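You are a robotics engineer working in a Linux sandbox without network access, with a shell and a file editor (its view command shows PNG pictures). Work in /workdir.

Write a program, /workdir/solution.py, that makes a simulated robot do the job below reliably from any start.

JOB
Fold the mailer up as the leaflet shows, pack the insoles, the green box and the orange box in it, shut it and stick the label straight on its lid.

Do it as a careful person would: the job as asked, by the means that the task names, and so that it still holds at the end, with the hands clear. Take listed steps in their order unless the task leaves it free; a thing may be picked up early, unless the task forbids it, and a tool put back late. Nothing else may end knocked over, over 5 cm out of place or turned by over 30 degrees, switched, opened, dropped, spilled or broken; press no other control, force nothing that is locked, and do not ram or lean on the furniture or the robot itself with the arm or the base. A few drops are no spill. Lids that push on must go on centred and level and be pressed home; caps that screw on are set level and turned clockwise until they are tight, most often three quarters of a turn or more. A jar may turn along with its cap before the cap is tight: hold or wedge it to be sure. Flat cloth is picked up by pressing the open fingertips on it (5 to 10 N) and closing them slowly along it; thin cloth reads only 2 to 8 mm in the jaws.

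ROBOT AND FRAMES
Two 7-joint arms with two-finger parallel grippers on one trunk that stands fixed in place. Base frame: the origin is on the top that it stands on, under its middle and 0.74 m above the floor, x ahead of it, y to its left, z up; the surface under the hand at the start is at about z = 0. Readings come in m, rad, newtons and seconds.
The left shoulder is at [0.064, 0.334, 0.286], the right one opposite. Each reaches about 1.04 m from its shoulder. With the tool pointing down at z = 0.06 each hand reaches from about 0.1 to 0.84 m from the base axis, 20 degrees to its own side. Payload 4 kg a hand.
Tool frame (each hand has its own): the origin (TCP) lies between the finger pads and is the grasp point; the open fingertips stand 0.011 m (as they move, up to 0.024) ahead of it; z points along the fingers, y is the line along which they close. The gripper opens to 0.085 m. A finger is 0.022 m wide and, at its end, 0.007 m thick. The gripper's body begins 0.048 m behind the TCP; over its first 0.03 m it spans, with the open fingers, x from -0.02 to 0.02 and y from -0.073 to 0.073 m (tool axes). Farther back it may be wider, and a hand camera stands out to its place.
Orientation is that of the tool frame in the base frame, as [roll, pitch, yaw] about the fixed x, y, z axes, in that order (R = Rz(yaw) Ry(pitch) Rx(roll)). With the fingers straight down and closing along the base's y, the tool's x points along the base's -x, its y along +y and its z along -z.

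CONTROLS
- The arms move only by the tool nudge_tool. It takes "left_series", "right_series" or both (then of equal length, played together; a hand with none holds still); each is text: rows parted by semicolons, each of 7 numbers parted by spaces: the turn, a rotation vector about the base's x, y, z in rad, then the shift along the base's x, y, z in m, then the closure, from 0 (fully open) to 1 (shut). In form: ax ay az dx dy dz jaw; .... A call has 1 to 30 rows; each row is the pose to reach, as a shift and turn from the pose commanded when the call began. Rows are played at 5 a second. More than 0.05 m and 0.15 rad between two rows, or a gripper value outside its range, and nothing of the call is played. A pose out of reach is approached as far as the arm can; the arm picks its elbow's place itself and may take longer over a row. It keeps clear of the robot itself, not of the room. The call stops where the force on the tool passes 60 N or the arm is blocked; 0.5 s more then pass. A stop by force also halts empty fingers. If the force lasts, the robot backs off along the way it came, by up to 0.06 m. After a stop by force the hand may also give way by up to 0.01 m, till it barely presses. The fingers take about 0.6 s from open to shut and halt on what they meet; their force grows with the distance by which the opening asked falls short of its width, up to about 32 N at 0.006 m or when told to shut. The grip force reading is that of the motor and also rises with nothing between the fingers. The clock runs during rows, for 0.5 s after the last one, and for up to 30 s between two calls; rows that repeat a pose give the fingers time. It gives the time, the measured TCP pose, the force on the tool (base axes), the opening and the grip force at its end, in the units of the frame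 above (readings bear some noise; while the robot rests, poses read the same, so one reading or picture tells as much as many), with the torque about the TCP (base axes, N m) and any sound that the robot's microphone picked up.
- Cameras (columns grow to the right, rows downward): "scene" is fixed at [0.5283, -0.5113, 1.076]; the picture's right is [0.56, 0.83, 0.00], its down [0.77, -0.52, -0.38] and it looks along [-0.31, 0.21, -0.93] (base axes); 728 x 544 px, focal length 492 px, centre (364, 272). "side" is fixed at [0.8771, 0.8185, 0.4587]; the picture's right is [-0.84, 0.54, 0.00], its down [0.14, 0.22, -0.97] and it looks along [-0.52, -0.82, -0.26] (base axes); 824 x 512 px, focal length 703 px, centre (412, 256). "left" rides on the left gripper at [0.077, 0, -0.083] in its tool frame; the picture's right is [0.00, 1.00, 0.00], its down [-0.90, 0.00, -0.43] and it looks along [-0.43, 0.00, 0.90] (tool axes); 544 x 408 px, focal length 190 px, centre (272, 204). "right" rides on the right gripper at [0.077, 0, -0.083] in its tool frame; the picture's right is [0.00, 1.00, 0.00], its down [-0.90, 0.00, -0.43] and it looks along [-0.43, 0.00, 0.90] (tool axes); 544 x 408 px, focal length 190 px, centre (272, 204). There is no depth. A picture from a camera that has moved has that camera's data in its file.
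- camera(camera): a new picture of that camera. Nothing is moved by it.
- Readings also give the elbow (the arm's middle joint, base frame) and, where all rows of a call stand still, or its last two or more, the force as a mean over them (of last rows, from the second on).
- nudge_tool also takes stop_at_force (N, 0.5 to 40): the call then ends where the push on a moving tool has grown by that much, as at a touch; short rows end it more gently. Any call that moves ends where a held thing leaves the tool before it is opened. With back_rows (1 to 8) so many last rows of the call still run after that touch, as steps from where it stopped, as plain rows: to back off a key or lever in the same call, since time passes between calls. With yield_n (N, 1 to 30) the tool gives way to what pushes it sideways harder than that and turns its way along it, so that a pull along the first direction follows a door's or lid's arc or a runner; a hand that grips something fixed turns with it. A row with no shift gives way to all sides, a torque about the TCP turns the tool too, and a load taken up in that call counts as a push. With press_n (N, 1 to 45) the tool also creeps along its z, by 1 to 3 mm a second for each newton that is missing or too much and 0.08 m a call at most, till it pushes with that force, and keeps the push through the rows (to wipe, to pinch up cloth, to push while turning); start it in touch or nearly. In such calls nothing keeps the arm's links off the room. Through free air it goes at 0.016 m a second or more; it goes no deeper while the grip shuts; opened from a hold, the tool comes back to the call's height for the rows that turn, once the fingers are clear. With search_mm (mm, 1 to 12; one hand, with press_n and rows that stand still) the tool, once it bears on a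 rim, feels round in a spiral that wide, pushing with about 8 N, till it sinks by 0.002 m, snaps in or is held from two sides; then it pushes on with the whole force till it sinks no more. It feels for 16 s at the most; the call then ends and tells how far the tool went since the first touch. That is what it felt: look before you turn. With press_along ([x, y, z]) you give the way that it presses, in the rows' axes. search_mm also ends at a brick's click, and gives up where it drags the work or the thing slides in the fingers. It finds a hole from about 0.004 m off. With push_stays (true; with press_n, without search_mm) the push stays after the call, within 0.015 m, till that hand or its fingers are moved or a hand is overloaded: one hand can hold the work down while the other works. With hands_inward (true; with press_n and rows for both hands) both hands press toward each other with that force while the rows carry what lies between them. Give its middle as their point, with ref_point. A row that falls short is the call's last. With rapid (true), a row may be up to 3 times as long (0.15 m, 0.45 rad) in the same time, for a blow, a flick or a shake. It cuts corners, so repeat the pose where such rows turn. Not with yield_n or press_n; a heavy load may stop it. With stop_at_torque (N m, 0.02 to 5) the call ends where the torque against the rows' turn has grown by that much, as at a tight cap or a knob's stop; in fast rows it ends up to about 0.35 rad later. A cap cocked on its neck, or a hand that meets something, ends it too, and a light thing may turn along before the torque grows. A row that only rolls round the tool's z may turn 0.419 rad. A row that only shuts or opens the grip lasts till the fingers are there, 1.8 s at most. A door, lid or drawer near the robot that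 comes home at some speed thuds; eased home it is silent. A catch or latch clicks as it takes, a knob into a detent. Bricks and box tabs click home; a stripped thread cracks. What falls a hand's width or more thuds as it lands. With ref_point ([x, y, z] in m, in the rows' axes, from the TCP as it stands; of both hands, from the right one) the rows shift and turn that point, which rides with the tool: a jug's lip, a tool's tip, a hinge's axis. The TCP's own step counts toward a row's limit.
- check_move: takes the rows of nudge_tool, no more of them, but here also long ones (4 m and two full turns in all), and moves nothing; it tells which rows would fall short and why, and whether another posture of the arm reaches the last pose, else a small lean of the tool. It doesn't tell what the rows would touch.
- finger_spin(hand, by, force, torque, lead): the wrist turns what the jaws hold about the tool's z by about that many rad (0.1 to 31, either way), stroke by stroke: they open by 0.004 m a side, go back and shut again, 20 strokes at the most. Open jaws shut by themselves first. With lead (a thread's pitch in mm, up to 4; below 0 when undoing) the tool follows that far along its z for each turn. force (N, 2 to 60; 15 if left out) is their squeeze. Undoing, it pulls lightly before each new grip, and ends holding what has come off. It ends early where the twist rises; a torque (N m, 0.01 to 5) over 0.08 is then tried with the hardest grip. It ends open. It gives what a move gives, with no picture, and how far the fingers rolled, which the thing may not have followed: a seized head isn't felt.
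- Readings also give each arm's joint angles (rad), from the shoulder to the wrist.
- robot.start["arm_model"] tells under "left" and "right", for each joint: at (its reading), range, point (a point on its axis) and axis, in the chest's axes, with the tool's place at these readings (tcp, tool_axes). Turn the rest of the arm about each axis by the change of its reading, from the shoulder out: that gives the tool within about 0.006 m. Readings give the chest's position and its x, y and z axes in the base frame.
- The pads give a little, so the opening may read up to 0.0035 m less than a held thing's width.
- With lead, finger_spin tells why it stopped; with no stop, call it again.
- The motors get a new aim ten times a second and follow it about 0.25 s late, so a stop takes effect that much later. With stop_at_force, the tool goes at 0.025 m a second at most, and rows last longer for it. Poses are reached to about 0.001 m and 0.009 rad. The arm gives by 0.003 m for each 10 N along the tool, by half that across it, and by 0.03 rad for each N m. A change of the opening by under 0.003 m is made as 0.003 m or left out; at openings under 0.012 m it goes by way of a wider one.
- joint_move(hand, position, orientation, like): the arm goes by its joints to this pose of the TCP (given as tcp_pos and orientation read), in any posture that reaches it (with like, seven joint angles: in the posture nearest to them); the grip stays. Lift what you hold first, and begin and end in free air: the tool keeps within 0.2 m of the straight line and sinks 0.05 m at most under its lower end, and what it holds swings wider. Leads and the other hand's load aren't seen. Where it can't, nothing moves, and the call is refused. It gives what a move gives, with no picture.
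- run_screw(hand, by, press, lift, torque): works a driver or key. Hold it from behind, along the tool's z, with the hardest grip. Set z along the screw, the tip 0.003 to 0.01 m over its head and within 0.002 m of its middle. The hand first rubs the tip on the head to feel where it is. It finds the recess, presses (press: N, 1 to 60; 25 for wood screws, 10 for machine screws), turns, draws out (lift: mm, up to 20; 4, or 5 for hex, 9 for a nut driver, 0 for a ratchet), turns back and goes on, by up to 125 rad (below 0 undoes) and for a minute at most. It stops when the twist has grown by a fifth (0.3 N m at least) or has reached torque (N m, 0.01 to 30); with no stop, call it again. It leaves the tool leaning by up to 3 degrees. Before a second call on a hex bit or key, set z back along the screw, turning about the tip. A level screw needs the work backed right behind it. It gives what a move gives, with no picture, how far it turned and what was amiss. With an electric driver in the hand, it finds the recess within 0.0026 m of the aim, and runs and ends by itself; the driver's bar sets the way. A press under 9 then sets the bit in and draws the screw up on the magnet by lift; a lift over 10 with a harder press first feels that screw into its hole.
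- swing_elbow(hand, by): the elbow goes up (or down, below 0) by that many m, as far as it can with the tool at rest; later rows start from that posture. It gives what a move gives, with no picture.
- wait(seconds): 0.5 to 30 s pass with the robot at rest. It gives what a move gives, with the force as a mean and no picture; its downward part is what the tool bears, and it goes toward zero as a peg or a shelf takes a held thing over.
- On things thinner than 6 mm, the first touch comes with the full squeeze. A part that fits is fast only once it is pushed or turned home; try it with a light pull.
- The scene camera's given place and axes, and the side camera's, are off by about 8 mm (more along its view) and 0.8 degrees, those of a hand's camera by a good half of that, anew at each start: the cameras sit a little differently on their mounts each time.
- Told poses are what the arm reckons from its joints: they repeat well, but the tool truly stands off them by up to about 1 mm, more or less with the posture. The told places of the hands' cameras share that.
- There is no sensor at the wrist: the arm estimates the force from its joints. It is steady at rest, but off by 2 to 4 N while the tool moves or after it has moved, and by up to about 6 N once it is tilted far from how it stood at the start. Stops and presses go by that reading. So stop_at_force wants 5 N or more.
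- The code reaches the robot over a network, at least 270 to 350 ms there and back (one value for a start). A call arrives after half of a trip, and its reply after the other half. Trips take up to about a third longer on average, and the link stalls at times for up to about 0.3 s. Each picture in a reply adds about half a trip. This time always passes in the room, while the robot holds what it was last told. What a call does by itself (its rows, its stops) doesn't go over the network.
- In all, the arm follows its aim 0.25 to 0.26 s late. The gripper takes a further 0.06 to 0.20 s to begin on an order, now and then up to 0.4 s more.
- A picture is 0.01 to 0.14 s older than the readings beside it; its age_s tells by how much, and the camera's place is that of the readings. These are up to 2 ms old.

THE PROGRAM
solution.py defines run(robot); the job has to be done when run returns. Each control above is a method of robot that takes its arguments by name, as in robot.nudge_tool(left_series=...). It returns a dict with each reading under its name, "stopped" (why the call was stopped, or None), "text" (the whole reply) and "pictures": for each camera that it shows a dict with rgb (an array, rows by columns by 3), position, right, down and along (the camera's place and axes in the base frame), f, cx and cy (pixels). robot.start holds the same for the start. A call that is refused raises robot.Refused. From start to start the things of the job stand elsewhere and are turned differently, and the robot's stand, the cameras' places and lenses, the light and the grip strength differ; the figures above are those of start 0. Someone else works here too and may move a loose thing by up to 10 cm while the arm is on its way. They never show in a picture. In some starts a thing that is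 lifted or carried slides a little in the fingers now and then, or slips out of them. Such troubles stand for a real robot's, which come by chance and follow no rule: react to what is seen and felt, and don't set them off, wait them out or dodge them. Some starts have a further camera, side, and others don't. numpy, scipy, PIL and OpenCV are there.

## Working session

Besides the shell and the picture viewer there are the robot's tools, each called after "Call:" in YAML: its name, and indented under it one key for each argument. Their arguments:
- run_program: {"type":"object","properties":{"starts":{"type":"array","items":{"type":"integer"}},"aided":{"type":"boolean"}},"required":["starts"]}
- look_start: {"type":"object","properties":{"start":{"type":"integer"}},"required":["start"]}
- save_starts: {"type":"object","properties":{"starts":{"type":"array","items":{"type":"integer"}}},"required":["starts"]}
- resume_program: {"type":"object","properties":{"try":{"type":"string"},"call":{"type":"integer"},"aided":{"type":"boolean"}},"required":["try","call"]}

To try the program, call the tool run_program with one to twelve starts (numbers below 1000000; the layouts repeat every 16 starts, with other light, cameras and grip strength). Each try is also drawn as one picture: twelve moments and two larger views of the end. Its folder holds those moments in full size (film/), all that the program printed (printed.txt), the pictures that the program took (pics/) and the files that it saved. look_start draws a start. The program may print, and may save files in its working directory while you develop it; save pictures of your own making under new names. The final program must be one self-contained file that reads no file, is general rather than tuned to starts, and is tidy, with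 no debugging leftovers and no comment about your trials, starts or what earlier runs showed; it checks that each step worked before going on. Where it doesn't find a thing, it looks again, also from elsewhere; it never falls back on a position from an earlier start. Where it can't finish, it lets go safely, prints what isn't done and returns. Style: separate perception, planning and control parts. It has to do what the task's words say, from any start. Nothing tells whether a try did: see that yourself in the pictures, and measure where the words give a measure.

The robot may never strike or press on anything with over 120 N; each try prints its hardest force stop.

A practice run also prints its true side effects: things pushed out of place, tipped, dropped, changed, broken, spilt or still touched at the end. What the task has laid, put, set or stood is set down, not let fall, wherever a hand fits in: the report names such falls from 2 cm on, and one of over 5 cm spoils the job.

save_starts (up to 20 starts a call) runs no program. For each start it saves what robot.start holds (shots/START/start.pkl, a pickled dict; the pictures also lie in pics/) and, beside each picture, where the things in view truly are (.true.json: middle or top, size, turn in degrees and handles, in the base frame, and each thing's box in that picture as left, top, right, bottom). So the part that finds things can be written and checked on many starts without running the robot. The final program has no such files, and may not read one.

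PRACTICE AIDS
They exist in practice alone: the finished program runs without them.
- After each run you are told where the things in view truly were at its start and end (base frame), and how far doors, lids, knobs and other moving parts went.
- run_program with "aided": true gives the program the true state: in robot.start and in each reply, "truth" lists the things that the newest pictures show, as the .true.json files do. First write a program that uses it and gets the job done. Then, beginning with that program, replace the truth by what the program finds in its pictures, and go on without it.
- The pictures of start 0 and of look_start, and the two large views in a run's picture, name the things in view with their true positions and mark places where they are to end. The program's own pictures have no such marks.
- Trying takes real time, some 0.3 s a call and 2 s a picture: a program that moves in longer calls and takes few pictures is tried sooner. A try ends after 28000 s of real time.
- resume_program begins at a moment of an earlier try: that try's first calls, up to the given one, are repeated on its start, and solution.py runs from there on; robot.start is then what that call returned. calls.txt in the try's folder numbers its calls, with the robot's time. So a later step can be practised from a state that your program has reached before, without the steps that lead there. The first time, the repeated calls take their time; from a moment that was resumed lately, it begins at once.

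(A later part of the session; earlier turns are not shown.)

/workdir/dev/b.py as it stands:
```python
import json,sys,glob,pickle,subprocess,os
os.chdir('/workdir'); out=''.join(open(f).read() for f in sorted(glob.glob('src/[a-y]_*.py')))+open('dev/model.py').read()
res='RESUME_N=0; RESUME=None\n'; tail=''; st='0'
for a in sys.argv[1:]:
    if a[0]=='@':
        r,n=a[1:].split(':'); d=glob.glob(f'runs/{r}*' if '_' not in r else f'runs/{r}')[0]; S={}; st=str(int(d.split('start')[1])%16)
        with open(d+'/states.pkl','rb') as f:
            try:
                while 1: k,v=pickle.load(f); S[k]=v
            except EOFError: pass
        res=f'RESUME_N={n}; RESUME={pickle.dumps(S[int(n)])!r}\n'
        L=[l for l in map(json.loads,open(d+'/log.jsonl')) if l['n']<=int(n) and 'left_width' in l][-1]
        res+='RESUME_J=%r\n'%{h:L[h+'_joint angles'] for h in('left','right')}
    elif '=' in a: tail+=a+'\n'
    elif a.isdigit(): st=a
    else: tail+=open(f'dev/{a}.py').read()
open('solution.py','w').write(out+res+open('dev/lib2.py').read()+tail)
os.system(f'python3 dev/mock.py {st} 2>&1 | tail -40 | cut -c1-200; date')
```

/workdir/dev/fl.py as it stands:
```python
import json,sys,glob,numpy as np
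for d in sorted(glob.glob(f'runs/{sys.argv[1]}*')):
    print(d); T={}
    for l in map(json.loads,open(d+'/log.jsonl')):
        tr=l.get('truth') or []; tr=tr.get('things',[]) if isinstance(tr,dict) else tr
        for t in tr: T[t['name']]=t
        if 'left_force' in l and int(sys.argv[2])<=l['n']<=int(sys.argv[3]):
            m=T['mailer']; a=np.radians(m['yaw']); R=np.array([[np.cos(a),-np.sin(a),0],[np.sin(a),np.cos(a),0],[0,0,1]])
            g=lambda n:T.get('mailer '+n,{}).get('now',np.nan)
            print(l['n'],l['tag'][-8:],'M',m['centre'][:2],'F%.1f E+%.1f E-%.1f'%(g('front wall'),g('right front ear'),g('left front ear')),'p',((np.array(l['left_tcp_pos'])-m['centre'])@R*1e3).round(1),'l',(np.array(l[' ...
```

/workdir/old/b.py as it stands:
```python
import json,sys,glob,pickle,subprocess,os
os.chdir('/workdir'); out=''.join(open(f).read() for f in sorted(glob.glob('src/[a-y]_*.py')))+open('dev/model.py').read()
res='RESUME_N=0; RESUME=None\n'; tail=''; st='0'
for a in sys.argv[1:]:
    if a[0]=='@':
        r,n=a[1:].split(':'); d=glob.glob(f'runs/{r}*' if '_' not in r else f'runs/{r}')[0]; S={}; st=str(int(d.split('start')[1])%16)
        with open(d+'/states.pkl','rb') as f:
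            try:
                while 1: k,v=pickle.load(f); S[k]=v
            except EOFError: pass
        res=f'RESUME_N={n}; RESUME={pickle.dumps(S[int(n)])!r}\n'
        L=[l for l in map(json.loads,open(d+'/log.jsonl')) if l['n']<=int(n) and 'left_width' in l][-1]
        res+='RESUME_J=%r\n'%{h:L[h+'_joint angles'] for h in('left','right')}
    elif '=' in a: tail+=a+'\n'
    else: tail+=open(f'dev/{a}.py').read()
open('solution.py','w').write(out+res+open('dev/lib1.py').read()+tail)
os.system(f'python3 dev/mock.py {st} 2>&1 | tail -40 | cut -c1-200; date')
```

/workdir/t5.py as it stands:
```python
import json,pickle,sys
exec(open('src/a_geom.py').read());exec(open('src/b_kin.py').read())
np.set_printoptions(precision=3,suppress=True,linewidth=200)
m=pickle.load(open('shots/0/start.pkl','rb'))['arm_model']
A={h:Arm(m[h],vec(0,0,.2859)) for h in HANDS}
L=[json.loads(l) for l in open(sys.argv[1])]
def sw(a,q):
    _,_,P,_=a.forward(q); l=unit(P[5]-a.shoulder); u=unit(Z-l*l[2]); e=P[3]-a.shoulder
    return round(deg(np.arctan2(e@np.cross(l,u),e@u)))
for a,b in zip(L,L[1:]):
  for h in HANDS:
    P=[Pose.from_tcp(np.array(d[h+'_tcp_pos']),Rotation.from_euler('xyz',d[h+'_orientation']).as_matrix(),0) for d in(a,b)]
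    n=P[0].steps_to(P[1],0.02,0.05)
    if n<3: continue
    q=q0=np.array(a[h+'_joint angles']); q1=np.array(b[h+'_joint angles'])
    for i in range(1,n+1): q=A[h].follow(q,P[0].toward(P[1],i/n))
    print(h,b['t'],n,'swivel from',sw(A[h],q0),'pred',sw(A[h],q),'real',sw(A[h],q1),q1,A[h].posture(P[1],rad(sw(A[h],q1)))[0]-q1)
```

```bash
cd /workdir && python3 dev/fl.py 095 19 35 | cut -c1-220 | head -60; diff <(cat src/[a-y]_*.py) good_092.py
```

```text
runs/095_start340008
19 er_comes M [0.103, 0.165] F0.0 E+-0.0 E--0.0 p [  21.7 -130.1   51.9] l [ 2.  2. -0.] r [-0. -2.  1.] 
22 old:hold M [0.103, 0.165] F0.0 E+0.0 E--0.0 p [  21.6 -130.1   52.4] l [ 2.  2. -1.] r [ 0. -2. 20.] 
23 old:hold M [0.103, 0.165] F0.0 E+0.0 E--0.0 p [  21.6 -130.1   52.4] l [ 2.  2. -1.] r [ 2. -1. 32.] 
25 dge:lift M [0.105, 0.166] F-0.0 E+0.2 E-0.1 p [ 21.4 -92.1  68.4] l [0. 2. 1.] r [ 2.  1. 32.] 
26 ge:leave M [0.105, 0.166] F-0.0 E+0.2 E-0.1 p [  21.5 -107.4   94.4] l [-1.  3. -0.] r [ 2.  1. 32.] 
27 old:hold M [0.103, 0.165] F0.0 E+0.2 E-0.1 p [  21.2 -104.9   94.2] l [-0.  3. -0.] r [ 1. -3.  0.] 
28 er_comes M [0.103, 0.165] F0.0 E+0.2 E-0.1 p [  21.2 -131.    52.4] l [2. 3. 0.] r [-1. -1.  0.] [ 2.01  0.44 -0.02  2.46  0.3   0.34  0.56]
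31 old:hold M [0.103, 0.165] F0.0 E+0.2 E-0.1 p [  21.3 -130.9   52.5] l [2. 3. 0.] r [ 1.  0. 19.] 
32 old:hold M [0.103, 0.165] F0.0 E+0.2 E-0.1 p [  21.4 -130.9   52.5] l [2. 3. 0.] r [ 1.  1. 33.] [ 2.01  0.44 -0.02  2.46  0.3   0.34  0.56]
34 irm_lift M [0.104, 0.165] F53.8 E+0.2 E-0.2 p [ 21.3 -97.2  71.1] l [ -3. -10.  10.] r [ 2.  1. 32.] 
35 ge:leave M [0.104, 0.165] F23.1 E+0.2 E-0.2 p [  19.7 -106.7   93.8] l [1. 2. 1.] r [ 2.  1. 32.] 
282,287d281
< def feet_balls(shoulders):
<     """Balls that together cover the trunk's foot and the columns under the shoulders."""
<     foot = [(x, 0, z, 0.045) for x in (-0.025, 0.025) for z in (0.01, 0.05)]
<     return np.array(foot + [(x, y, z, 0.05) for x, y, height in shoulders for z in np.arange(0, height, 0.04)])
< 
< 
768,769c762,763
<     def __init__(self, first_pictures, mirrored, shoulders):
<         self.card, self.feet = Card(), feet_balls(shoulders)
---
>     def __init__(self, first_pictures, mirrored):
>         self.card = Card()
784c778
<         return View(picture, pose.tcp + pose.axes @ position, pose.axes @ axes, np.vstack([*balls, self.feet]))
---
>         return View(picture, pose.tcp + pose.axes @ position, pose.axes @ axes, np.vstack(balls))
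1125,1128d1118
<     def lift(depth):
<         arc = [edge(-np.interp(angle, [30, 60], [depth, 0.0075]), angle) for angle in range(0, 61, 5)]
<         return Way(worker, [above, edge(0.006).shifted(0.008 * Z), 0.03, edge(0.004), arc[0], 0.45 * length, *arc])
< 
1129a1120
>     arc = [edge(-0.0075, angle) for angle in range(0, 61, 5)]
1134c1125
<         lift=lift(0.0075), firm_lift=lift(0.011),
---
>         lift=Way(worker, [above, edge(0.006).shifted(0.008 * Z), 0.03, edge(0.004), arc[0], 0.45 * length, *arc]),
1136c1127
<         out=out, radial=swung(out, Z, 60), bearing=[press.tip])
---
>         radial=swung(out, Z, 60), bearing=[press.tip])
1733c1724
<         self.eyes = Eyes(rig.pictures_in(rig.robot.start), rig.mirrored, [arm.shoulder for arm in rig.arms.values()])
---
>         self.eyes = Eyes(rig.pictures_in(rig.robot.start), rig.mirrored)
1758c1749
<         self.folds.update(meant if meant and not amiss else angles)
---
>         self.folds.update(angles if amiss else meant)
1841,1843c1832,1833
<     def hold(self, way, force, slant=-0.5, pull=(0, 0, 0)):
<         """Presses with a fingertip; the arm's own give makes the force.
<         As it sinks, it goes by slant the way the fingers point, and by pull in the mailer's frame."""
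---
>     def hold(self, way, force, slant=-0.5):
>         """Presses with a fingertip; the arm's own give makes the force."""
1846c1836
<         press, sink = slant * pose.axes[:, 2] * [1, 1, 0] + self.mailer.axes @ pull - Z, force / 3300
---
>         press, sink = slant * pose.axes[:, 2] * [1, 1, 0] - Z, force / 3300
1889,1891c1879
<     def lift_edge(self, plan, name):
<         """Raises a panel a little, unless it is raised, and ends with the other hand still holding the blank.
<         An edge that has slipped off the finger may stand at any angle; the next lift is firmer."""
---
>     def lift_edge(self, plan):
1893d1880
<             touched = name in self.folds
1895,1898c1882,1883
<             self.check({}, otherwise=[{name: 25}] if touched else [])
<             self.hold(plan.hold, 32, pull=0.25 * plan.out)
<             if not self.lacks(name, 15):
<                 return
---
>             self.locate()
>             self.hold(plan.hold, 32)
1900,1901c1885
<             self.folds.setdefault(name, 0)
<             self.stroke(plan.firm_lift if touched else plan.lift)
---
>             self.stroke(plan.lift)
1905d1888
<                 self.folds[name] = 23
1914c1897,1902
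<         self.lift_edge(plan, "front")
---
>         if self.lacks("front", 15):
>             self.lift_edge(plan)
>             self.folds["front"] = 23
>         else:
>             self.travel(plan.worker_comes, plan.holder_comes)
>             self.hold(plan.hold, 32)
1957c1945,1946
<             self.lift_edge(lift, "tuck")
---
>             self.lift_edge(lift)
>             self.folds["tuck"] = 23
1973c1962,1963
<             self.lift_edge(lift, ("inner", side))
---
>             self.lift_edge(lift)
>             self.folds["inner", side] = 23
```

```bash
cd /workdir && cat dev/t5.py; sed -n '/def lift_edge/,/def fold_back/p' src/s_job.py; sed -n '/def plan_lift/,/^def plan_front/p' src/m_plans.py; sed -n '/    def check/,/    def locate/p' src/s_job.py
```

```text
_pl=plan_lift
def plan_lift(*a):
    p=_pl(*a); p.lift=p.firm_lift; return p
    def lift_edge(self, plan, name):
        """Raises a panel a little, unless it is raised, and ends with the other hand still holding the blank.
        An edge that has slipped off the finger may stand at any angle; the next lift is firmer."""
        for _ in range(TRIES):
            touched = name in self.folds
            self.travel(plan.worker_comes, plan.holder_comes)
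            self.check({}, otherwise=[{name: 25}] if touched else [])
            self.hold(plan.hold, 32, pull=0.25 * plan.out)
            if not self.lacks(name, 15):
                return
            self.locate(plan.lift.hand)
            self.folds.setdefault(name, 0)
            self.stroke(plan.firm_lift if touched else plan.lift)
            pushed = self.rig.force(plan.lift.hand)
            self.stroke(plan.leave)
            if (pushed - self.rig.force(plan.lift.hand)) @ self.mailer.axes @ plan.radial > 3.5:
                self.folds[name] = 23
                return
            self.unhold(plan.hold)
        raise Trouble("the card's edge did not come up")

    def fold_front(self):
        plan = self.room.best_plan(plans_front(self.mailer), self.mailer)
        if self.mailer.faces_robot():
            self.repose(plan.worker_comes, over=0.15)
        self.lift_edge(plan, "front")
        self.crease(plan, 6)
        self.unhold(plan.hold)
        self.folds.update(both("front ear", -11))
        self.rise(0.1, *HANDS)
        self.check({"front": 84})

    def bring(self, stage, within=0.011):
        """Slides the mailer by its front wall to its place for a stage, unless it lies there."""
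        goal = self.places[stage]
        if goal.distance(self.mailer) > within:
            plan, rightmost = plan_drag(-X), goal.moved(min(0, goal.to_own(self.mailer.origin)[0] + 0.06), 0, 0)
            self.rise(0.1, *HANDS)
            self.travel(self.aside(-1, rightmost), place=rightmost)
            self.travel(plan.comes)
            self.locate()
            self.pinch(plan.grip, CARD)
            self.slide(plan.grip.hand, goal)
            self.stroke(plan.release)
            self.locate()

    def turn_round(self, goal):
        """Slides a mailer that faces far away from a goal round to it; the wrist needs two grips for half a turn."""
        for camera, least, share in ((X, 115, 0.45), (-X, 55, 1)):
            if abs(wrap(goal.yaw - self.mailer.yaw)) > rad(least):
                plan = self.room.best_plan([plan_drag(camera, x) for x in (40, 22, -22)], self.mailer)
                self.rise(0.18, *HANDS)
                self.repose(self.aside(-1, goal), place=goal, over=0.05)
                self.repose(plan.comes, plan.swivel, over=0.07)
                self.travel(plan.comes)
                self.locate()
                self.pinch(plan.grip, CARD)
                self.stroke(plan.straighten)
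                self.slide("left", goal, share=share)
                self.stroke(plan.release)
                self.locate()

    def fold_back(self):
def plan_lift(side, hinge, out, length, axes, press):
    """Raises a flat panel by its edge: a fingertip pushes the edge toward the crease and carries it up by
    friction, while the other hand presses the blank on the bench."""
    worker, holder = HAND_AT[side], HAND_AT[-side]
    foot = hinge + out * (leading_corner(axes, out) @ out) + Z * (leading_corner(axes, Z) @ Z - 0.001)

    def edge(beyond, angle=0):
        return Pose(foot + (length + beyond) * swung(out, Z, angle), axes)

    def lift(depth):
        arc = [edge(-np.interp(angle, [30, 60], [depth, 0.0075]), angle) for angle in range(0, 61, 5)]
        return Way(worker, [above, edge(0.006).shifted(0.008 * Z), 0.03, edge(0.004), arc[0], 0.45 * length, *arc])

    above = edge(0.008).shifted(0.03 * Z)
    return SimpleNamespace(
        worker_comes=Way(worker, [above.at_height(0.12), above]),
        holder_comes=Way(holder, [press.at_height(0.12), press.at_height(0.03)]),
        hold=Way(holder, [press]),
        lift=lift(0.0075), firm_lift=lift(0.011),
        leave=Way(worker, [0.12, edge(0.023, 60)]),
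        out=out, radial=swung(out, Z, 60), bearing=[press.tip])


def with_hands_swapped(plan):
    return SimpleNamespace(**{name: Way(OTHER[way.hand], way.poses) if isinstance(way, Way) else way
                              for name, way in vars(plan).items()})


def plans_front(mailer):
    """The ways to fold the front wall, the better ones first."""
    if mailer.faces_robot():
        return [with_hands_swapped(plan_front(side, x, lean, 0, slant))
                for lean, slant, x, side in itertools.product((0, 4, 7), (35, 42), (22, 45), (-1, 1))]
    return [plan_front(side, x, lean, holder_lean, 35)
            for lean, holder_lean, x, side in itertools.product((0, 4, 7), (0, 8, 16), (22, 45), (-1, 1))]


def plan_front(side, x, lean, holder_lean, slant):
    def check(self, meant, hands=HANDS, otherwise=({},), within=12):
        """Finds the mailer anew, and checks the angles of what has just been folded."""
        place, angles = self.eyes.find_mailer(self.views(*hands), self.mailer, self.folds, [meant, *otherwise])
        if place is None:
            raise Trouble("the mailer is not where it was")
        moved, self.mailer = place.distance(self.mailer), place
        amiss = [name for name in meant if abs(angles[name] - meant[name]) > within]
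        self.folds.update(meant if meant and not amiss else angles)
        if amiss:
            raise Trouble("; ".join(f"the fold {name} is at {angles[name]:.0f} degrees" for name in amiss))
        if moved > 0.025:
            raise Trouble("the mailer has moved")

    def follow(self, hand):
        """Keeps track of the mailer while the other hand carries something to it."""
        with contextlib.suppress(Trouble):
            self.locate(hand)

    def lacks(self, name, angle):
        return self.folds.get(name, 0) < angle

    def survey(self):
        """Finds the things and plans where to work. The plans want the goods on the right of the label."""
        first = not self.mailer
        self.search()
        if first and self.goods[GOODS[0]].place.origin[1] > self.label.origin[1]:
            self.set_up(Rig(self.rig.robot, self.rig.reading, mirrored=True))
            self.search()
        self.places = choose_places(self.room, self.peel_plan().held)

    def search(self):
        """Looks for all that is still needed, from one pair of places after another."""
        found = {"mailer": None}
        for stations in survey_stations(self.rig.aim):
            if all([self.take_station(hand, pose) for hand, pose in stations.items()]):
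                found = {name: seen or found.get(name) for name, seen in self.look_around(self.views()).items()}
            missing = [name for name, seen in found.items() if not seen]
            if not missing:
                return self.note(found)
        raise Trouble("not found: " + ", ".join(missing))

    def take_station(self, hand, pose):
        self.rig.repose(hand, pose)
        self.rig.move(hand, [pose])
        return hand in self.eyes.mounts or self.eyes.calibrate(hand, self.rig.picture(hand), self.rig.pose(hand))

    def look_around(self, views):
        """The things by their names, with None for those that the views do not show."""
        if self.folds:
            mailer, _ = self.eyes.find_mailer(views, self.mailer, self.folds, [{}])
            mailer = mailer or self.eyes.search_mailer(views, self.folds)
        elif mailer := self.eyes.search_mailer(views, {}):
            self.room.bench_front = np.inf if mailer.faces_robot() else find_bench_front(views, mailer)
            if mailer.faces_robot() and (leaflet := self.eyes.find_leaflet(views, mailer)):
                self.room.things["leaflet"] = Easel(leaflet)
        return {"mailer": mailer, "label": self.label if self.label_grip else self.eyes.find_label(views),
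                **{goods.name: self.eyes.find_goods(views, goods) for goods in GOODS if goods not in self.packed}}

    def note(self, found):
        self.mailer, self.label = found["mailer"], found["label"]
        self.goods = {goods: found[goods.name] for goods in GOODS if goods.name in found}
        self.room.things["feeder"] = feeder_block(self.label)
        for goods, seen in self.goods.items():
            self.room.things.setdefault(goods.name, board_block(goods, seen.place))

    # ---- moves in the mailer's frame

    def travel(self, *ways, place=None):
        self.rig.travel(**{way.hand: (place or self.mailer).carry(way.poses) for way in ways})

    def stroke(self, *ways, place=None):
        for way in ways:
            self.rig.move(way.hand, (place or self.mailer).carry(way.poses))

    def repose(self, way, swivel=0, place=None, over=0):
        self.rig.repose(way.hand, (place or self.mailer).carry(way.poses)[0].shifted(over * Z), swivel)

    def rise(self, height, *hands):
        goals = {hand: [self.rig.aim[hand].at_height(height)] for hand in hands if self.rig.aim[hand].tip[2] < height}
        self.rig.travel(**goals)

    def aside(self, side, place):
        return self.room.best_plan(plans_aside(side), place).waits

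    def step_aside(self, side):
        way = self.aside(side, self.mailer)
        self.travel(way)
        if self.rig.twisted(way.hand):
            self.repose(way)

    def hold(self, way, force, slant=-0.5, pull=(0, 0, 0)):
        """Presses with a fingertip; the arm's own give makes the force.
        As it sinks, it goes by slant the way the fingers point, and by pull in the mailer's frame."""
        pose = self.mailer.carry(way.poses)[0]
        touch = pose.shifted((abs(pose.axes[2, 0]) * PAD[0] + 0.001) * Z)
        press, sink = slant * pose.axes[:, 2] * [1, 1, 0] + self.mailer.axes @ pull - Z, force / 3300
        self.rig.move(way.hand, [0.2, touch.shifted(0.012 * Z), 0.04, touch, touch.shifted(sink * press)])
        felt = self.rig.force(way.hand)[2]
        if felt < force - 4:
            self.rig.move(way.hand, [touch.shifted(sink * min(force / max(felt, 1), 2) * press)], 0.04)
        if self.rig.force(way.hand)[2] < force / 2:
            raise Trouble("the finger found nothing to press on")

    def unhold(self, way):
        aim = self.rig.aim[way.hand]
        self.rig.move(way.hand, [aim.shifted(0.025 * Z + 0.011 * aim.axes[:, 2] * [1, 1, 0])], 0.06)
        self.rig.settle(way.hand)

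    def crease(self, plan, seconds):
        """Bends a panel and keeps it so while the crease sets."""
        self.stroke(plan.bend)
        self.rig.wait(seconds)
        self.stroke(plan.relax)

    def pinch(self, way, thickness):
        self.stroke(way)
        if abs(self.rig.read(way.hand, "width") - thickness) > 0.6 * thickness:
            raise Trouble("the fingers missed the card")

    def slide(self, hand, goal, lift=0, share=1):
        """Slides the mailer, which a hand holds, to a goal or a share of the way there."""
        grip = self.mailer.own_pose(self.rig.aim[hand])
        route = self.room.route(plan_slide(Way(hand, [grip]), self.folds), self.mailer, goal)
        route = route[:int(share * len(route))]
        poses = [place.carry([grip.shifted(lift * Z)])[0] for place in route] + route[-1].carry([grip])
        try:
            self.rig.move(hand, poses)
        finally:
            self.mailer = Place.held(grip, self.rig.aim[hand])
        if self.rig.read(hand, "width") < 0.4 * CARD:
            raise Trouble("the mailer slipped from the fingers")

    def carry(self, hand, stage, lift=0):
        if self.places[stage].distance(self.mailer) > 0.008:
            self.slide(hand, self.places[stage], lift)

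    # ---- the walls

    def lift_edge(self, plan, name):
        """Raises a panel a little, unless it is raised, and ends with the other hand still holding the blank.
        An edge that has slipped off the finger may stand at any angle; the next lift is firmer."""
        for _ in range(TRIES):
            touched = name in self.folds
            self.travel(plan.worker_comes, plan.holder_comes)
            self.check({}, otherwise=[{name: 25}] if touched else [])
            self.hold(plan.hold, 32, pull=0.25 * plan.out)
            if not self.lacks(name, 15):
                return
            self.locate(plan.lift.hand)
            self.folds.setdefault(name, 0)
            self.stroke(plan.firm_lift if touched else plan.lift)
            pushed = self.rig.force(plan.lift.hand)
            self.stroke(plan.leave)
            if (pushed - self.rig.force(plan.lift.hand)) @ self.mailer.axes @ plan.radial > 3.5:
                self.folds[name] = 23
                return
            self.unhold(plan.hold)
        raise Trouble("the card's edge did not come up")

    def fold_front(self):
        plan = self.room.best_plan(plans_front(self.mailer), self.mailer)
        if self.mailer.faces_robot():
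            self.repose(plan.worker_comes, over=0.15)
        self.lift_edge(plan, "front")
        self.crease(plan, 6)
        self.unhold(plan.hold)
        self.folds.update(both("front ear", -11))
        self.rise(0.1, *HANDS)
        self.check({"front": 84})

    def bring(self, stage, within=0.011):
        """Slides the mailer by its front wall to its place for a stage, unless it lies there."""
        goal = self.places[stage]
        if goal.distance(self.mailer) > within:
            plan, rightmost = plan_drag(-X), goal.moved(min(0, goal.to_own(self.mailer.origin)[0] + 0.06), 0, 0)
            self.rise(0.1, *HANDS)
            self.travel(self.aside(-1, rightmost), place=rightmost)
            self.travel(plan.comes)
            self.locate()
            self.pinch(plan.grip, CARD)
            self.slide(plan.grip.hand, goal)
            self.stroke(plan.release)
            self.locate()

    def turn_round(self, goal):
        """Slides a mailer that faces far away from a goal round to it; the wrist needs two grips for half a turn."""
        for camera, least, share in ((X, 115, 0.45), (-X, 55, 1)):
            if abs(wrap(goal.yaw - self.mailer.yaw)) > rad(least):
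                plan = self.room.best_plan([plan_drag(camera, x) for x in (40, 22, -22)], self.mailer)
                self.rise(0.18, *HANDS)
                self.repose(self.aside(-1, goal), place=goal, over=0.05)
                self.repose(plan.comes, plan.swivel, over=0.07)
                self.travel(plan.comes)
                self.locate()
                self.pinch(plan.grip, CARD)
                self.stroke(plan.straighten)
                self.slide("left", goal, share=share)
                self.stroke(plan.release)
                self.locate()

    def fold_back(self):
        self.turn_round(self.places["back"])
        self.bring("back", within=0.006)
        lift, plan = plan_tuck_lift(), plan_back()
        self.repose(lift.ready, lift.swivel)
        if self.lacks("tuck", 15):
            self.lift_edge(lift, "tuck")
            self.unhold(lift.hold)
        self.travel(plan.holder_comes, plan.worker_comes)
        self.check({"tuck": 23}, otherwise=())
        self.hold(plan.hold, 34)
        self.crease(plan, 6)
        self.unhold(plan.hold)
        self.folds.update({"front": 80, "lid": 3, **both("back ear", -15)})
        self.rise(0.09, "right")
        self.step_aside(1)
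        self.check({"back": 86})

    def fold_side(self, side):
        if self.lacks(("inner", side), 15):
            self.bring(("lift", side))
            lift = plan_side_lift(side)
            self.lift_edge(lift, ("inner", side))
            self.unhold(lift.hold)
        clamp, roll = plan_clamp(side), plan_roll(side)
        self.clamp(clamp, roll.looks)
        self.present(side, ("roll", side))
        if self.lacks(("outer", side), 80):
            if not self.lacks(("outer", side), 35):
                self.stroke(roll.unroll)
                self.folds.update(side_folds(side, 20, 15, 35))
            self.fold_ears(side, roll)
            self.roll_wall(side, roll)
        if side < 0:
            lid = plan_open_lid()
            self.travel(lid.comes)
            self.crease(lid, 1)
        self.step_aside(side)
        self.carry(clamp.grip.hand, ("lift", -1) if side > 0 else "pack", 0.004)
        self.stroke(clamp.release)
        self.step_aside(-side)
        self.check({} if side > 0 else {"lid": -24}, otherwise=())

    def clamp(self, plan, other_way):
        self.rise(0.1, *HANDS)
        for side, hand in HAND_AT.items():
            if self.rig.read(hand, "joint angles")[5] < 0:
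                self.step_aside(side)
        self.travel(plan.comes, other_way)
        for hand in HANDS:
            self.rig.raise_elbow(hand)
        self.locate()
        self.pinch(plan.grip, CARD)
        self.folds["front"] = 90

    def present(self, side, stage):
        """Slides the clamped mailer to its place for a stage, and looks at the side that is to be worked on."""
        if self.places[stage].distance(self.mailer) > 0.05:
            self.step_aside(side)
        self.carry(HAND_AT[-side], stage, 0.004)
        self.travel(plan_roll(side).looks)
        self.locate(HAND_AT[side])

    def fold_ears(self, side, roll):
        for name, end, seconds in (("back ear", 1, 7), ("front ear", -1, 3)):
            if self.lacks((name, side), 85):
                ear, elsewhere = plan_ear(side, end), (name, side) in self.places
                if elsewhere:
                    self.present(side, (name, side))
                self.travel(ear.comes)
                self.crease(ear, seconds)
                self.folds[name, side] = 84
                if elsewhere:
                    self.travel(roll.looks)
                    self.present(side, ("roll", side))
        self.travel(roll.looks)
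        self.check({("back ear", side): 92, ("front ear", side): 92}, [HAND_AT[side]])
        if side > 0:
            self.travel(roll.goes_behind)
            self.stroke(roll.right_back)

    def roll_wall(self, side, roll):
        hand, clicks = HAND_AT[side], self.rig.clicks
        sprung = [side_folds(side, 51, 50, 45), side_folds(side, 51, 32, 68)]
        self.travel(roll.comes)
        self.folds.update(sprung[0])
        self.stroke(roll.raise_wall, roll.curl, roll.pinch)
        if self.rig.read(hand, "width") < 0.0115:
            self.stroke(roll.rock_in)
        if self.rig.clicks == clicks:
            self.stroke(roll.rock_out, roll.rock_in)
        self.stroke(roll.release)
        self.travel(roll.looks)
        self.check({**side_folds(side, 90, 86, 93), "back": 89}, [hand], sprung, within=20)
        self.travel(roll.over_top)
        self.hold(roll.press_home, 25, slant=0)
        self.unhold(roll.press_home)
        self.rise(0.1, hand)

    # ---- the goods

    def lies_in_mailer(self, goods):
        return self.eyes.lies_in_mailer(self.views("right"), goods, CARD + GOODS_HEIGHT * len(self.packed), self.mailer)

    def pack(self, goods):
        self.step_aside(1)
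        self.set_down(goods, self.pick_up(goods))
        if not self.lies_in_mailer(goods):
            self.stroke(sweep_rim(self.mailer.own_pose(self.rig.aim["right"]).axes))
            if not self.lies_in_mailer(goods):
                raise Trouble("it does not lie in the mailer")
        self.packed.append(goods)

    def transfer(self, goods):
        neighbours = [goods_block(other, self.goods[other]) for other in GOODS[GOODS.index(goods) + 1:]]
        return plan_transfer(self.rig.arms["right"], goods, self.goods[goods], self.mailer,
                             [mailer_block(self.mailer), *neighbours])

    def come_over(self, goods):
        """Brings the open hand down over one of the goods, following it if it is moved."""
        rig, near = self.rig, False
        for _ in range(2 * TRIES):
            was, take = self.goods[goods], self.transfer(goods).take
            over = ajar(take).shifted(0.025 * Z) if near else take.opened(FULL_GAP).at_height(0.09)
            height = max(0.09, rig.aim["right"].tip[2])
            rig.travel(right=[rig.aim["right"].at_height(height), over.at_height(0.09), over])
            seen = self.eyes.find_goods(self.views("right"), goods, was.top - GOODS_HEIGHT, was.place)
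            if seen:
                self.goods[goods] = seen
            elif not near:
                break
            moved = seen.place.distance(was.place, np.pi) if seen else np.inf
            if near and moved < 0.008:
                return
            near = moved < 0.02
        raise Trouble("it is not where it was")

    def pick_up(self, goods):
        """Returns the pose, in the mailer's frame, in which the held thing would stand on its floor."""
        rig = self.rig
        rig.travel(right=[Pose(self.mailer.to_base(mm(-200, -30, 120)), rig.aim["right"].axes, FULL_GAP)])
        self.come_over(goods)
        plan = self.transfer(goods)
        take = plan.take
        rig.travel(right=[ajar(take).shifted(0.024 * Z)])
        rig.lower("right", ajar(take))
        if rig.aim["right"].tip[2] > take.tip[2] + 0.005:
            raise Trouble("there was no room for the fingers")
        rig.move("right", [take.opened(take.gap + 0.003), take.squeezing()], 0.06)
        width = self.held_width()
        if plan.by_an_end:
            rig.move("right", [rig.aim["right"].shifted(0.035 * plan.away)], 0.04)
            raise Trouble("it first had to be drawn clear of its neighbour")
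        rig.move("right", [take.opened(width).squeezing().at_height(0.1)], 0.12)
        self.held_width()
        return plan.put

    def held_width(self):
        width = float(self.rig.read("right", "width"))
        if width < 0.012:
            raise Trouble("it is not between the fingers")
        return width

    def set_down(self, goods, grip):
        rig, put = self.rig, grip.opened(self.held_width()).squeezing()
        self.travel(Way("right", [put.at_height(0.1).shifted(mm(-200, -15, 0))]))
        self.held_width()
        self.follow("left")
        self.travel(Way("right", [put.at_height(0.1)]))
        self.stroke(Way("right", [put.at_height(0.085)]))
        low = self.mailer.carry([put.shifted((0.035 if self.packed else 0.029) * Z)])[0]
        rig.lower("right", low)
        loose = Pose.from_tcp(rig.aim["right"].tcp, low.axes, grip.gap + goods.play)
        clear = loose.shifted(0.02 * Z).opened(min(loose.gap + 0.008, FULL_GAP))
        rig.move("right", [loose, loose, loose, 0.04, clear, 0.2, clear.at_height(0.11)])

    # ---- the lid

    def fold_flaps(self, side):
        """Folds a wing in, and before the first wing the tuck flap."""
        wall, wing = plan_wall_grip(-side), plan_wing(side)
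        self.step_aside(side)
        self.travel(wall.comes)
        self.locate()
        self.pinch(wall.grip, 0.010)
        self.carry(wall.grip.hand, ("wing", side))
        if self.lacks("tuck", 65):
            self.fold_tuck()
        self.travel(wing.comes)
        self.check({"lid": -10, "tuck": 82})
        self.crease(wing, 3)
        self.step_aside(side)
        self.check({("wing", side): 91, "lid": -13})
        self.carry(wall.grip.hand, ("wing", 1) if side < 0 else "shut")
        self.stroke(wall.release)

    def fold_tuck(self):
        plan = plan_tuck(self.folds["lid"], self.folds["tuck"])
        self.travel(plan.comes)
        self.rig.raise_elbow("right")
        self.locate()
        self.pinch(plan.grip, CARD)
        self.crease(plan, 4)
        self.stroke(plan.release)
        self.folds["wing", -1] = -10

    def refold_tuck(self):
        plan = plan_steady()
        self.step_aside(-1)
        self.travel(plan.comes)
        self.locate()
        self.hold(plan.hold, 25, slant=0.5)
        self.fold_tuck()
        self.rise(0.1, "left")
        self.step_aside(-1)
        self.check({"lid": 10, "tuck": 82}, within=25)

    def shut(self):
        if self.lacks("tuck", 45):
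            self.refold_tuck()
        plan = plan_shut(self.folds["lid"], self.folds["tuck"])
        if self.lacks("lid", 85):
            self.close_lid(plan)
        self.travel(plan.looks)
        self.check({"lid": 89}, ["right"], LID_MISHAPS, within=7)

    def close_lid(self, plan):
        self.travel(plan.holder_comes, plan.worker_comes)
        self.repose(plan.ready, 0.3)
        self.locate()
        self.hold(plan.hold, 25, slant=0.5)
        self.locate()
        if self.lacks("lid", 62) or self.lacks("tuck", 80):
            self.stroke(plan.catch, plan.guide)
            if self.rig.read("left", "width") > 0.045:
                self.rig.let_go()
                return
        else:
            self.stroke(plan.descend)
        self.crease(plan, 8)
        self.rig.move("right", [self.rig.aim["right"].shifted(0.03 * Z)], 0.04)

    # ---- the label

    def peel_plan(self):
        return self.room.best_plan(plans_peel(self.label), self.label, but=["feeder"])

    def peel_label(self):
        plan = self.peel_plan()
        self.rig.travel(left=[self.rig.aim["left"].at_height(0.2).shifted(0.1 * Y)])
        self.repose(plan.ready, place=self.label)
        label = self.eyes.find_label(self.views("left"), self.label)
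        if not label:
            raise Trouble("the label is not where it was")
        self.label = label
        if label.faces_robot():
            self.repose(plan.comes, place=label, over=0.05)
        self.travel(plan.comes, place=label)
        label = self.eyes.find_label(self.views("left"), label)
        if not label or label.distance(self.label, np.pi) > 0.007:
            raise Trouble("the label has moved")
        self.stroke(plan.grip, plan.peel, place=self.label)
        self.label_grip = plan.held
        if label.faces_robot():
            self.travel(plan.leaves, place=label)

    def stick_label(self):
        if not self.label_grip:
            self.peel_label()
        plan = plan_stick(self.label_grip)
        self.travel(plan.other_looks)
        self.follow("right")
        self.travel(plan.comes, plan.other_looks)
        if self.label.faces_robot():
            self.rig.raise_elbow("left")
        self.label_grip = self.eyes.find_held_label(self.views("right"), self.rig.pose("left"), self.label_grip)
        if not self.label_grip:
            raise Trouble("the label is not between the fingers")
        plan = plan_stick(self.label_grip)
        self.stroke(plan.lay, plan.pin, plan.release, plan.dab)
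        self.travel(plan.inspect)
        label = self.eyes.find_stuck_label(self.views("right"), self.mailer)
        if not label or norm(label.origin - self.mailer.origin) > 0.015:
            self.undone.append("get the label on the middle of the lid")
        elif abs(wrap(label.yaw - self.mailer.yaw, np.pi)) > rad(5):
            self.undone.append("get the label straight")

    # ---- the whole

    def steps(self):
        return [("fold the front wall up", self.fold_front),
                ("fold the back wall up", self.fold_back),
                ("fold the first side in", partial(self.fold_side, 1)),
                ("fold the second side in", partial(self.fold_side, -1)),
                *[(f"pack the {goods.name}", partial(self.pack, goods)) for goods in GOODS],
                ("fold the tuck flap and the first wing in", partial(self.fold_flaps, -1)),
                ("fold the second wing in", partial(self.fold_flaps, 1)),
                ("shut the lid", self.shut),
                ("stick the label on", self.stick_label),
                ("make sure that the lid stays shut", self.shut)]

    def attempt(self, name, step):
        """Tries a step; after a failure the hands let go, and all is looked at anew."""
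        for count in range(TRIES):
            try:
                if count or not self.mailer:
                    self.survey()
                step()
                return True
            except (Trouble, self.rig.robot.Refused) as trouble:
                print(f"While trying to {name}: {trouble}")
                self.rig.let_go()
        return False


def run(robot):
    job = Job(robot)
    steps = job.steps()
    while steps and job.attempt(*steps[0]):
        steps.pop(0)
    undone = job.undone + [name for name, _ in steps]
    print("Not done: " + "; ".join(undone) if undone else "All steps are done.")
```

```bash
cd /workdir && (timeout 250 python3 dev/b.py real 8 2>&1 | tail -8; timeout 250 python3 dev/b.py real 3 2>&1 | tail -8); cat src/[a-y]_*.py > solution.py; awk 'length>120' solution.py | wc -l; python3 -m pyflakes solution.py 2>&1 | head; python3 -c "import solution; print('ok')"; wc -l solution.py
```

```text
NEAR mailer leaflet left crease:bend 0.0 row 2 13 pt 276 299
3:204 4:221 5:238 6:255 NEAR mailer leaflet left crease:relax 0.008 row 4 6 pt 290 299
7:282 NEAR mailer leaflet right crease:relax 0.003 row 5 6 pt 298 299
8:298 9:314 NEAR mailer leaflet right stick_label:release -0.002 row 13 16 pt 298 299
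10:336 11:338 dict_values(['291,-169,90', '277,-180,86', '291,-310,127', '291,-310,127', '255,-120,103', '255,-120,103', '280,-183,88', '255,-160,108', '249,-150,106', '234,-257,88', '223,-154,113', '
[338] t673 M(103,165,-75) 
mock ok, t 673
CLOSE lift_edge:lift 0.008 0.011
0:22 1:55 NEAR label left crease:bend 0.002 row 1 13 pt 54 299
2:102 3:151 4:168 5:185 6:202 7:229 8:245 9:261 10:280 11:282 [282] t551 M(228,-204,115) 
mock ok, t 551
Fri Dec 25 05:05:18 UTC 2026
0
python3.13: No module named pyflakes
ok
2272 solution.py
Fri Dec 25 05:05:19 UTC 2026
```

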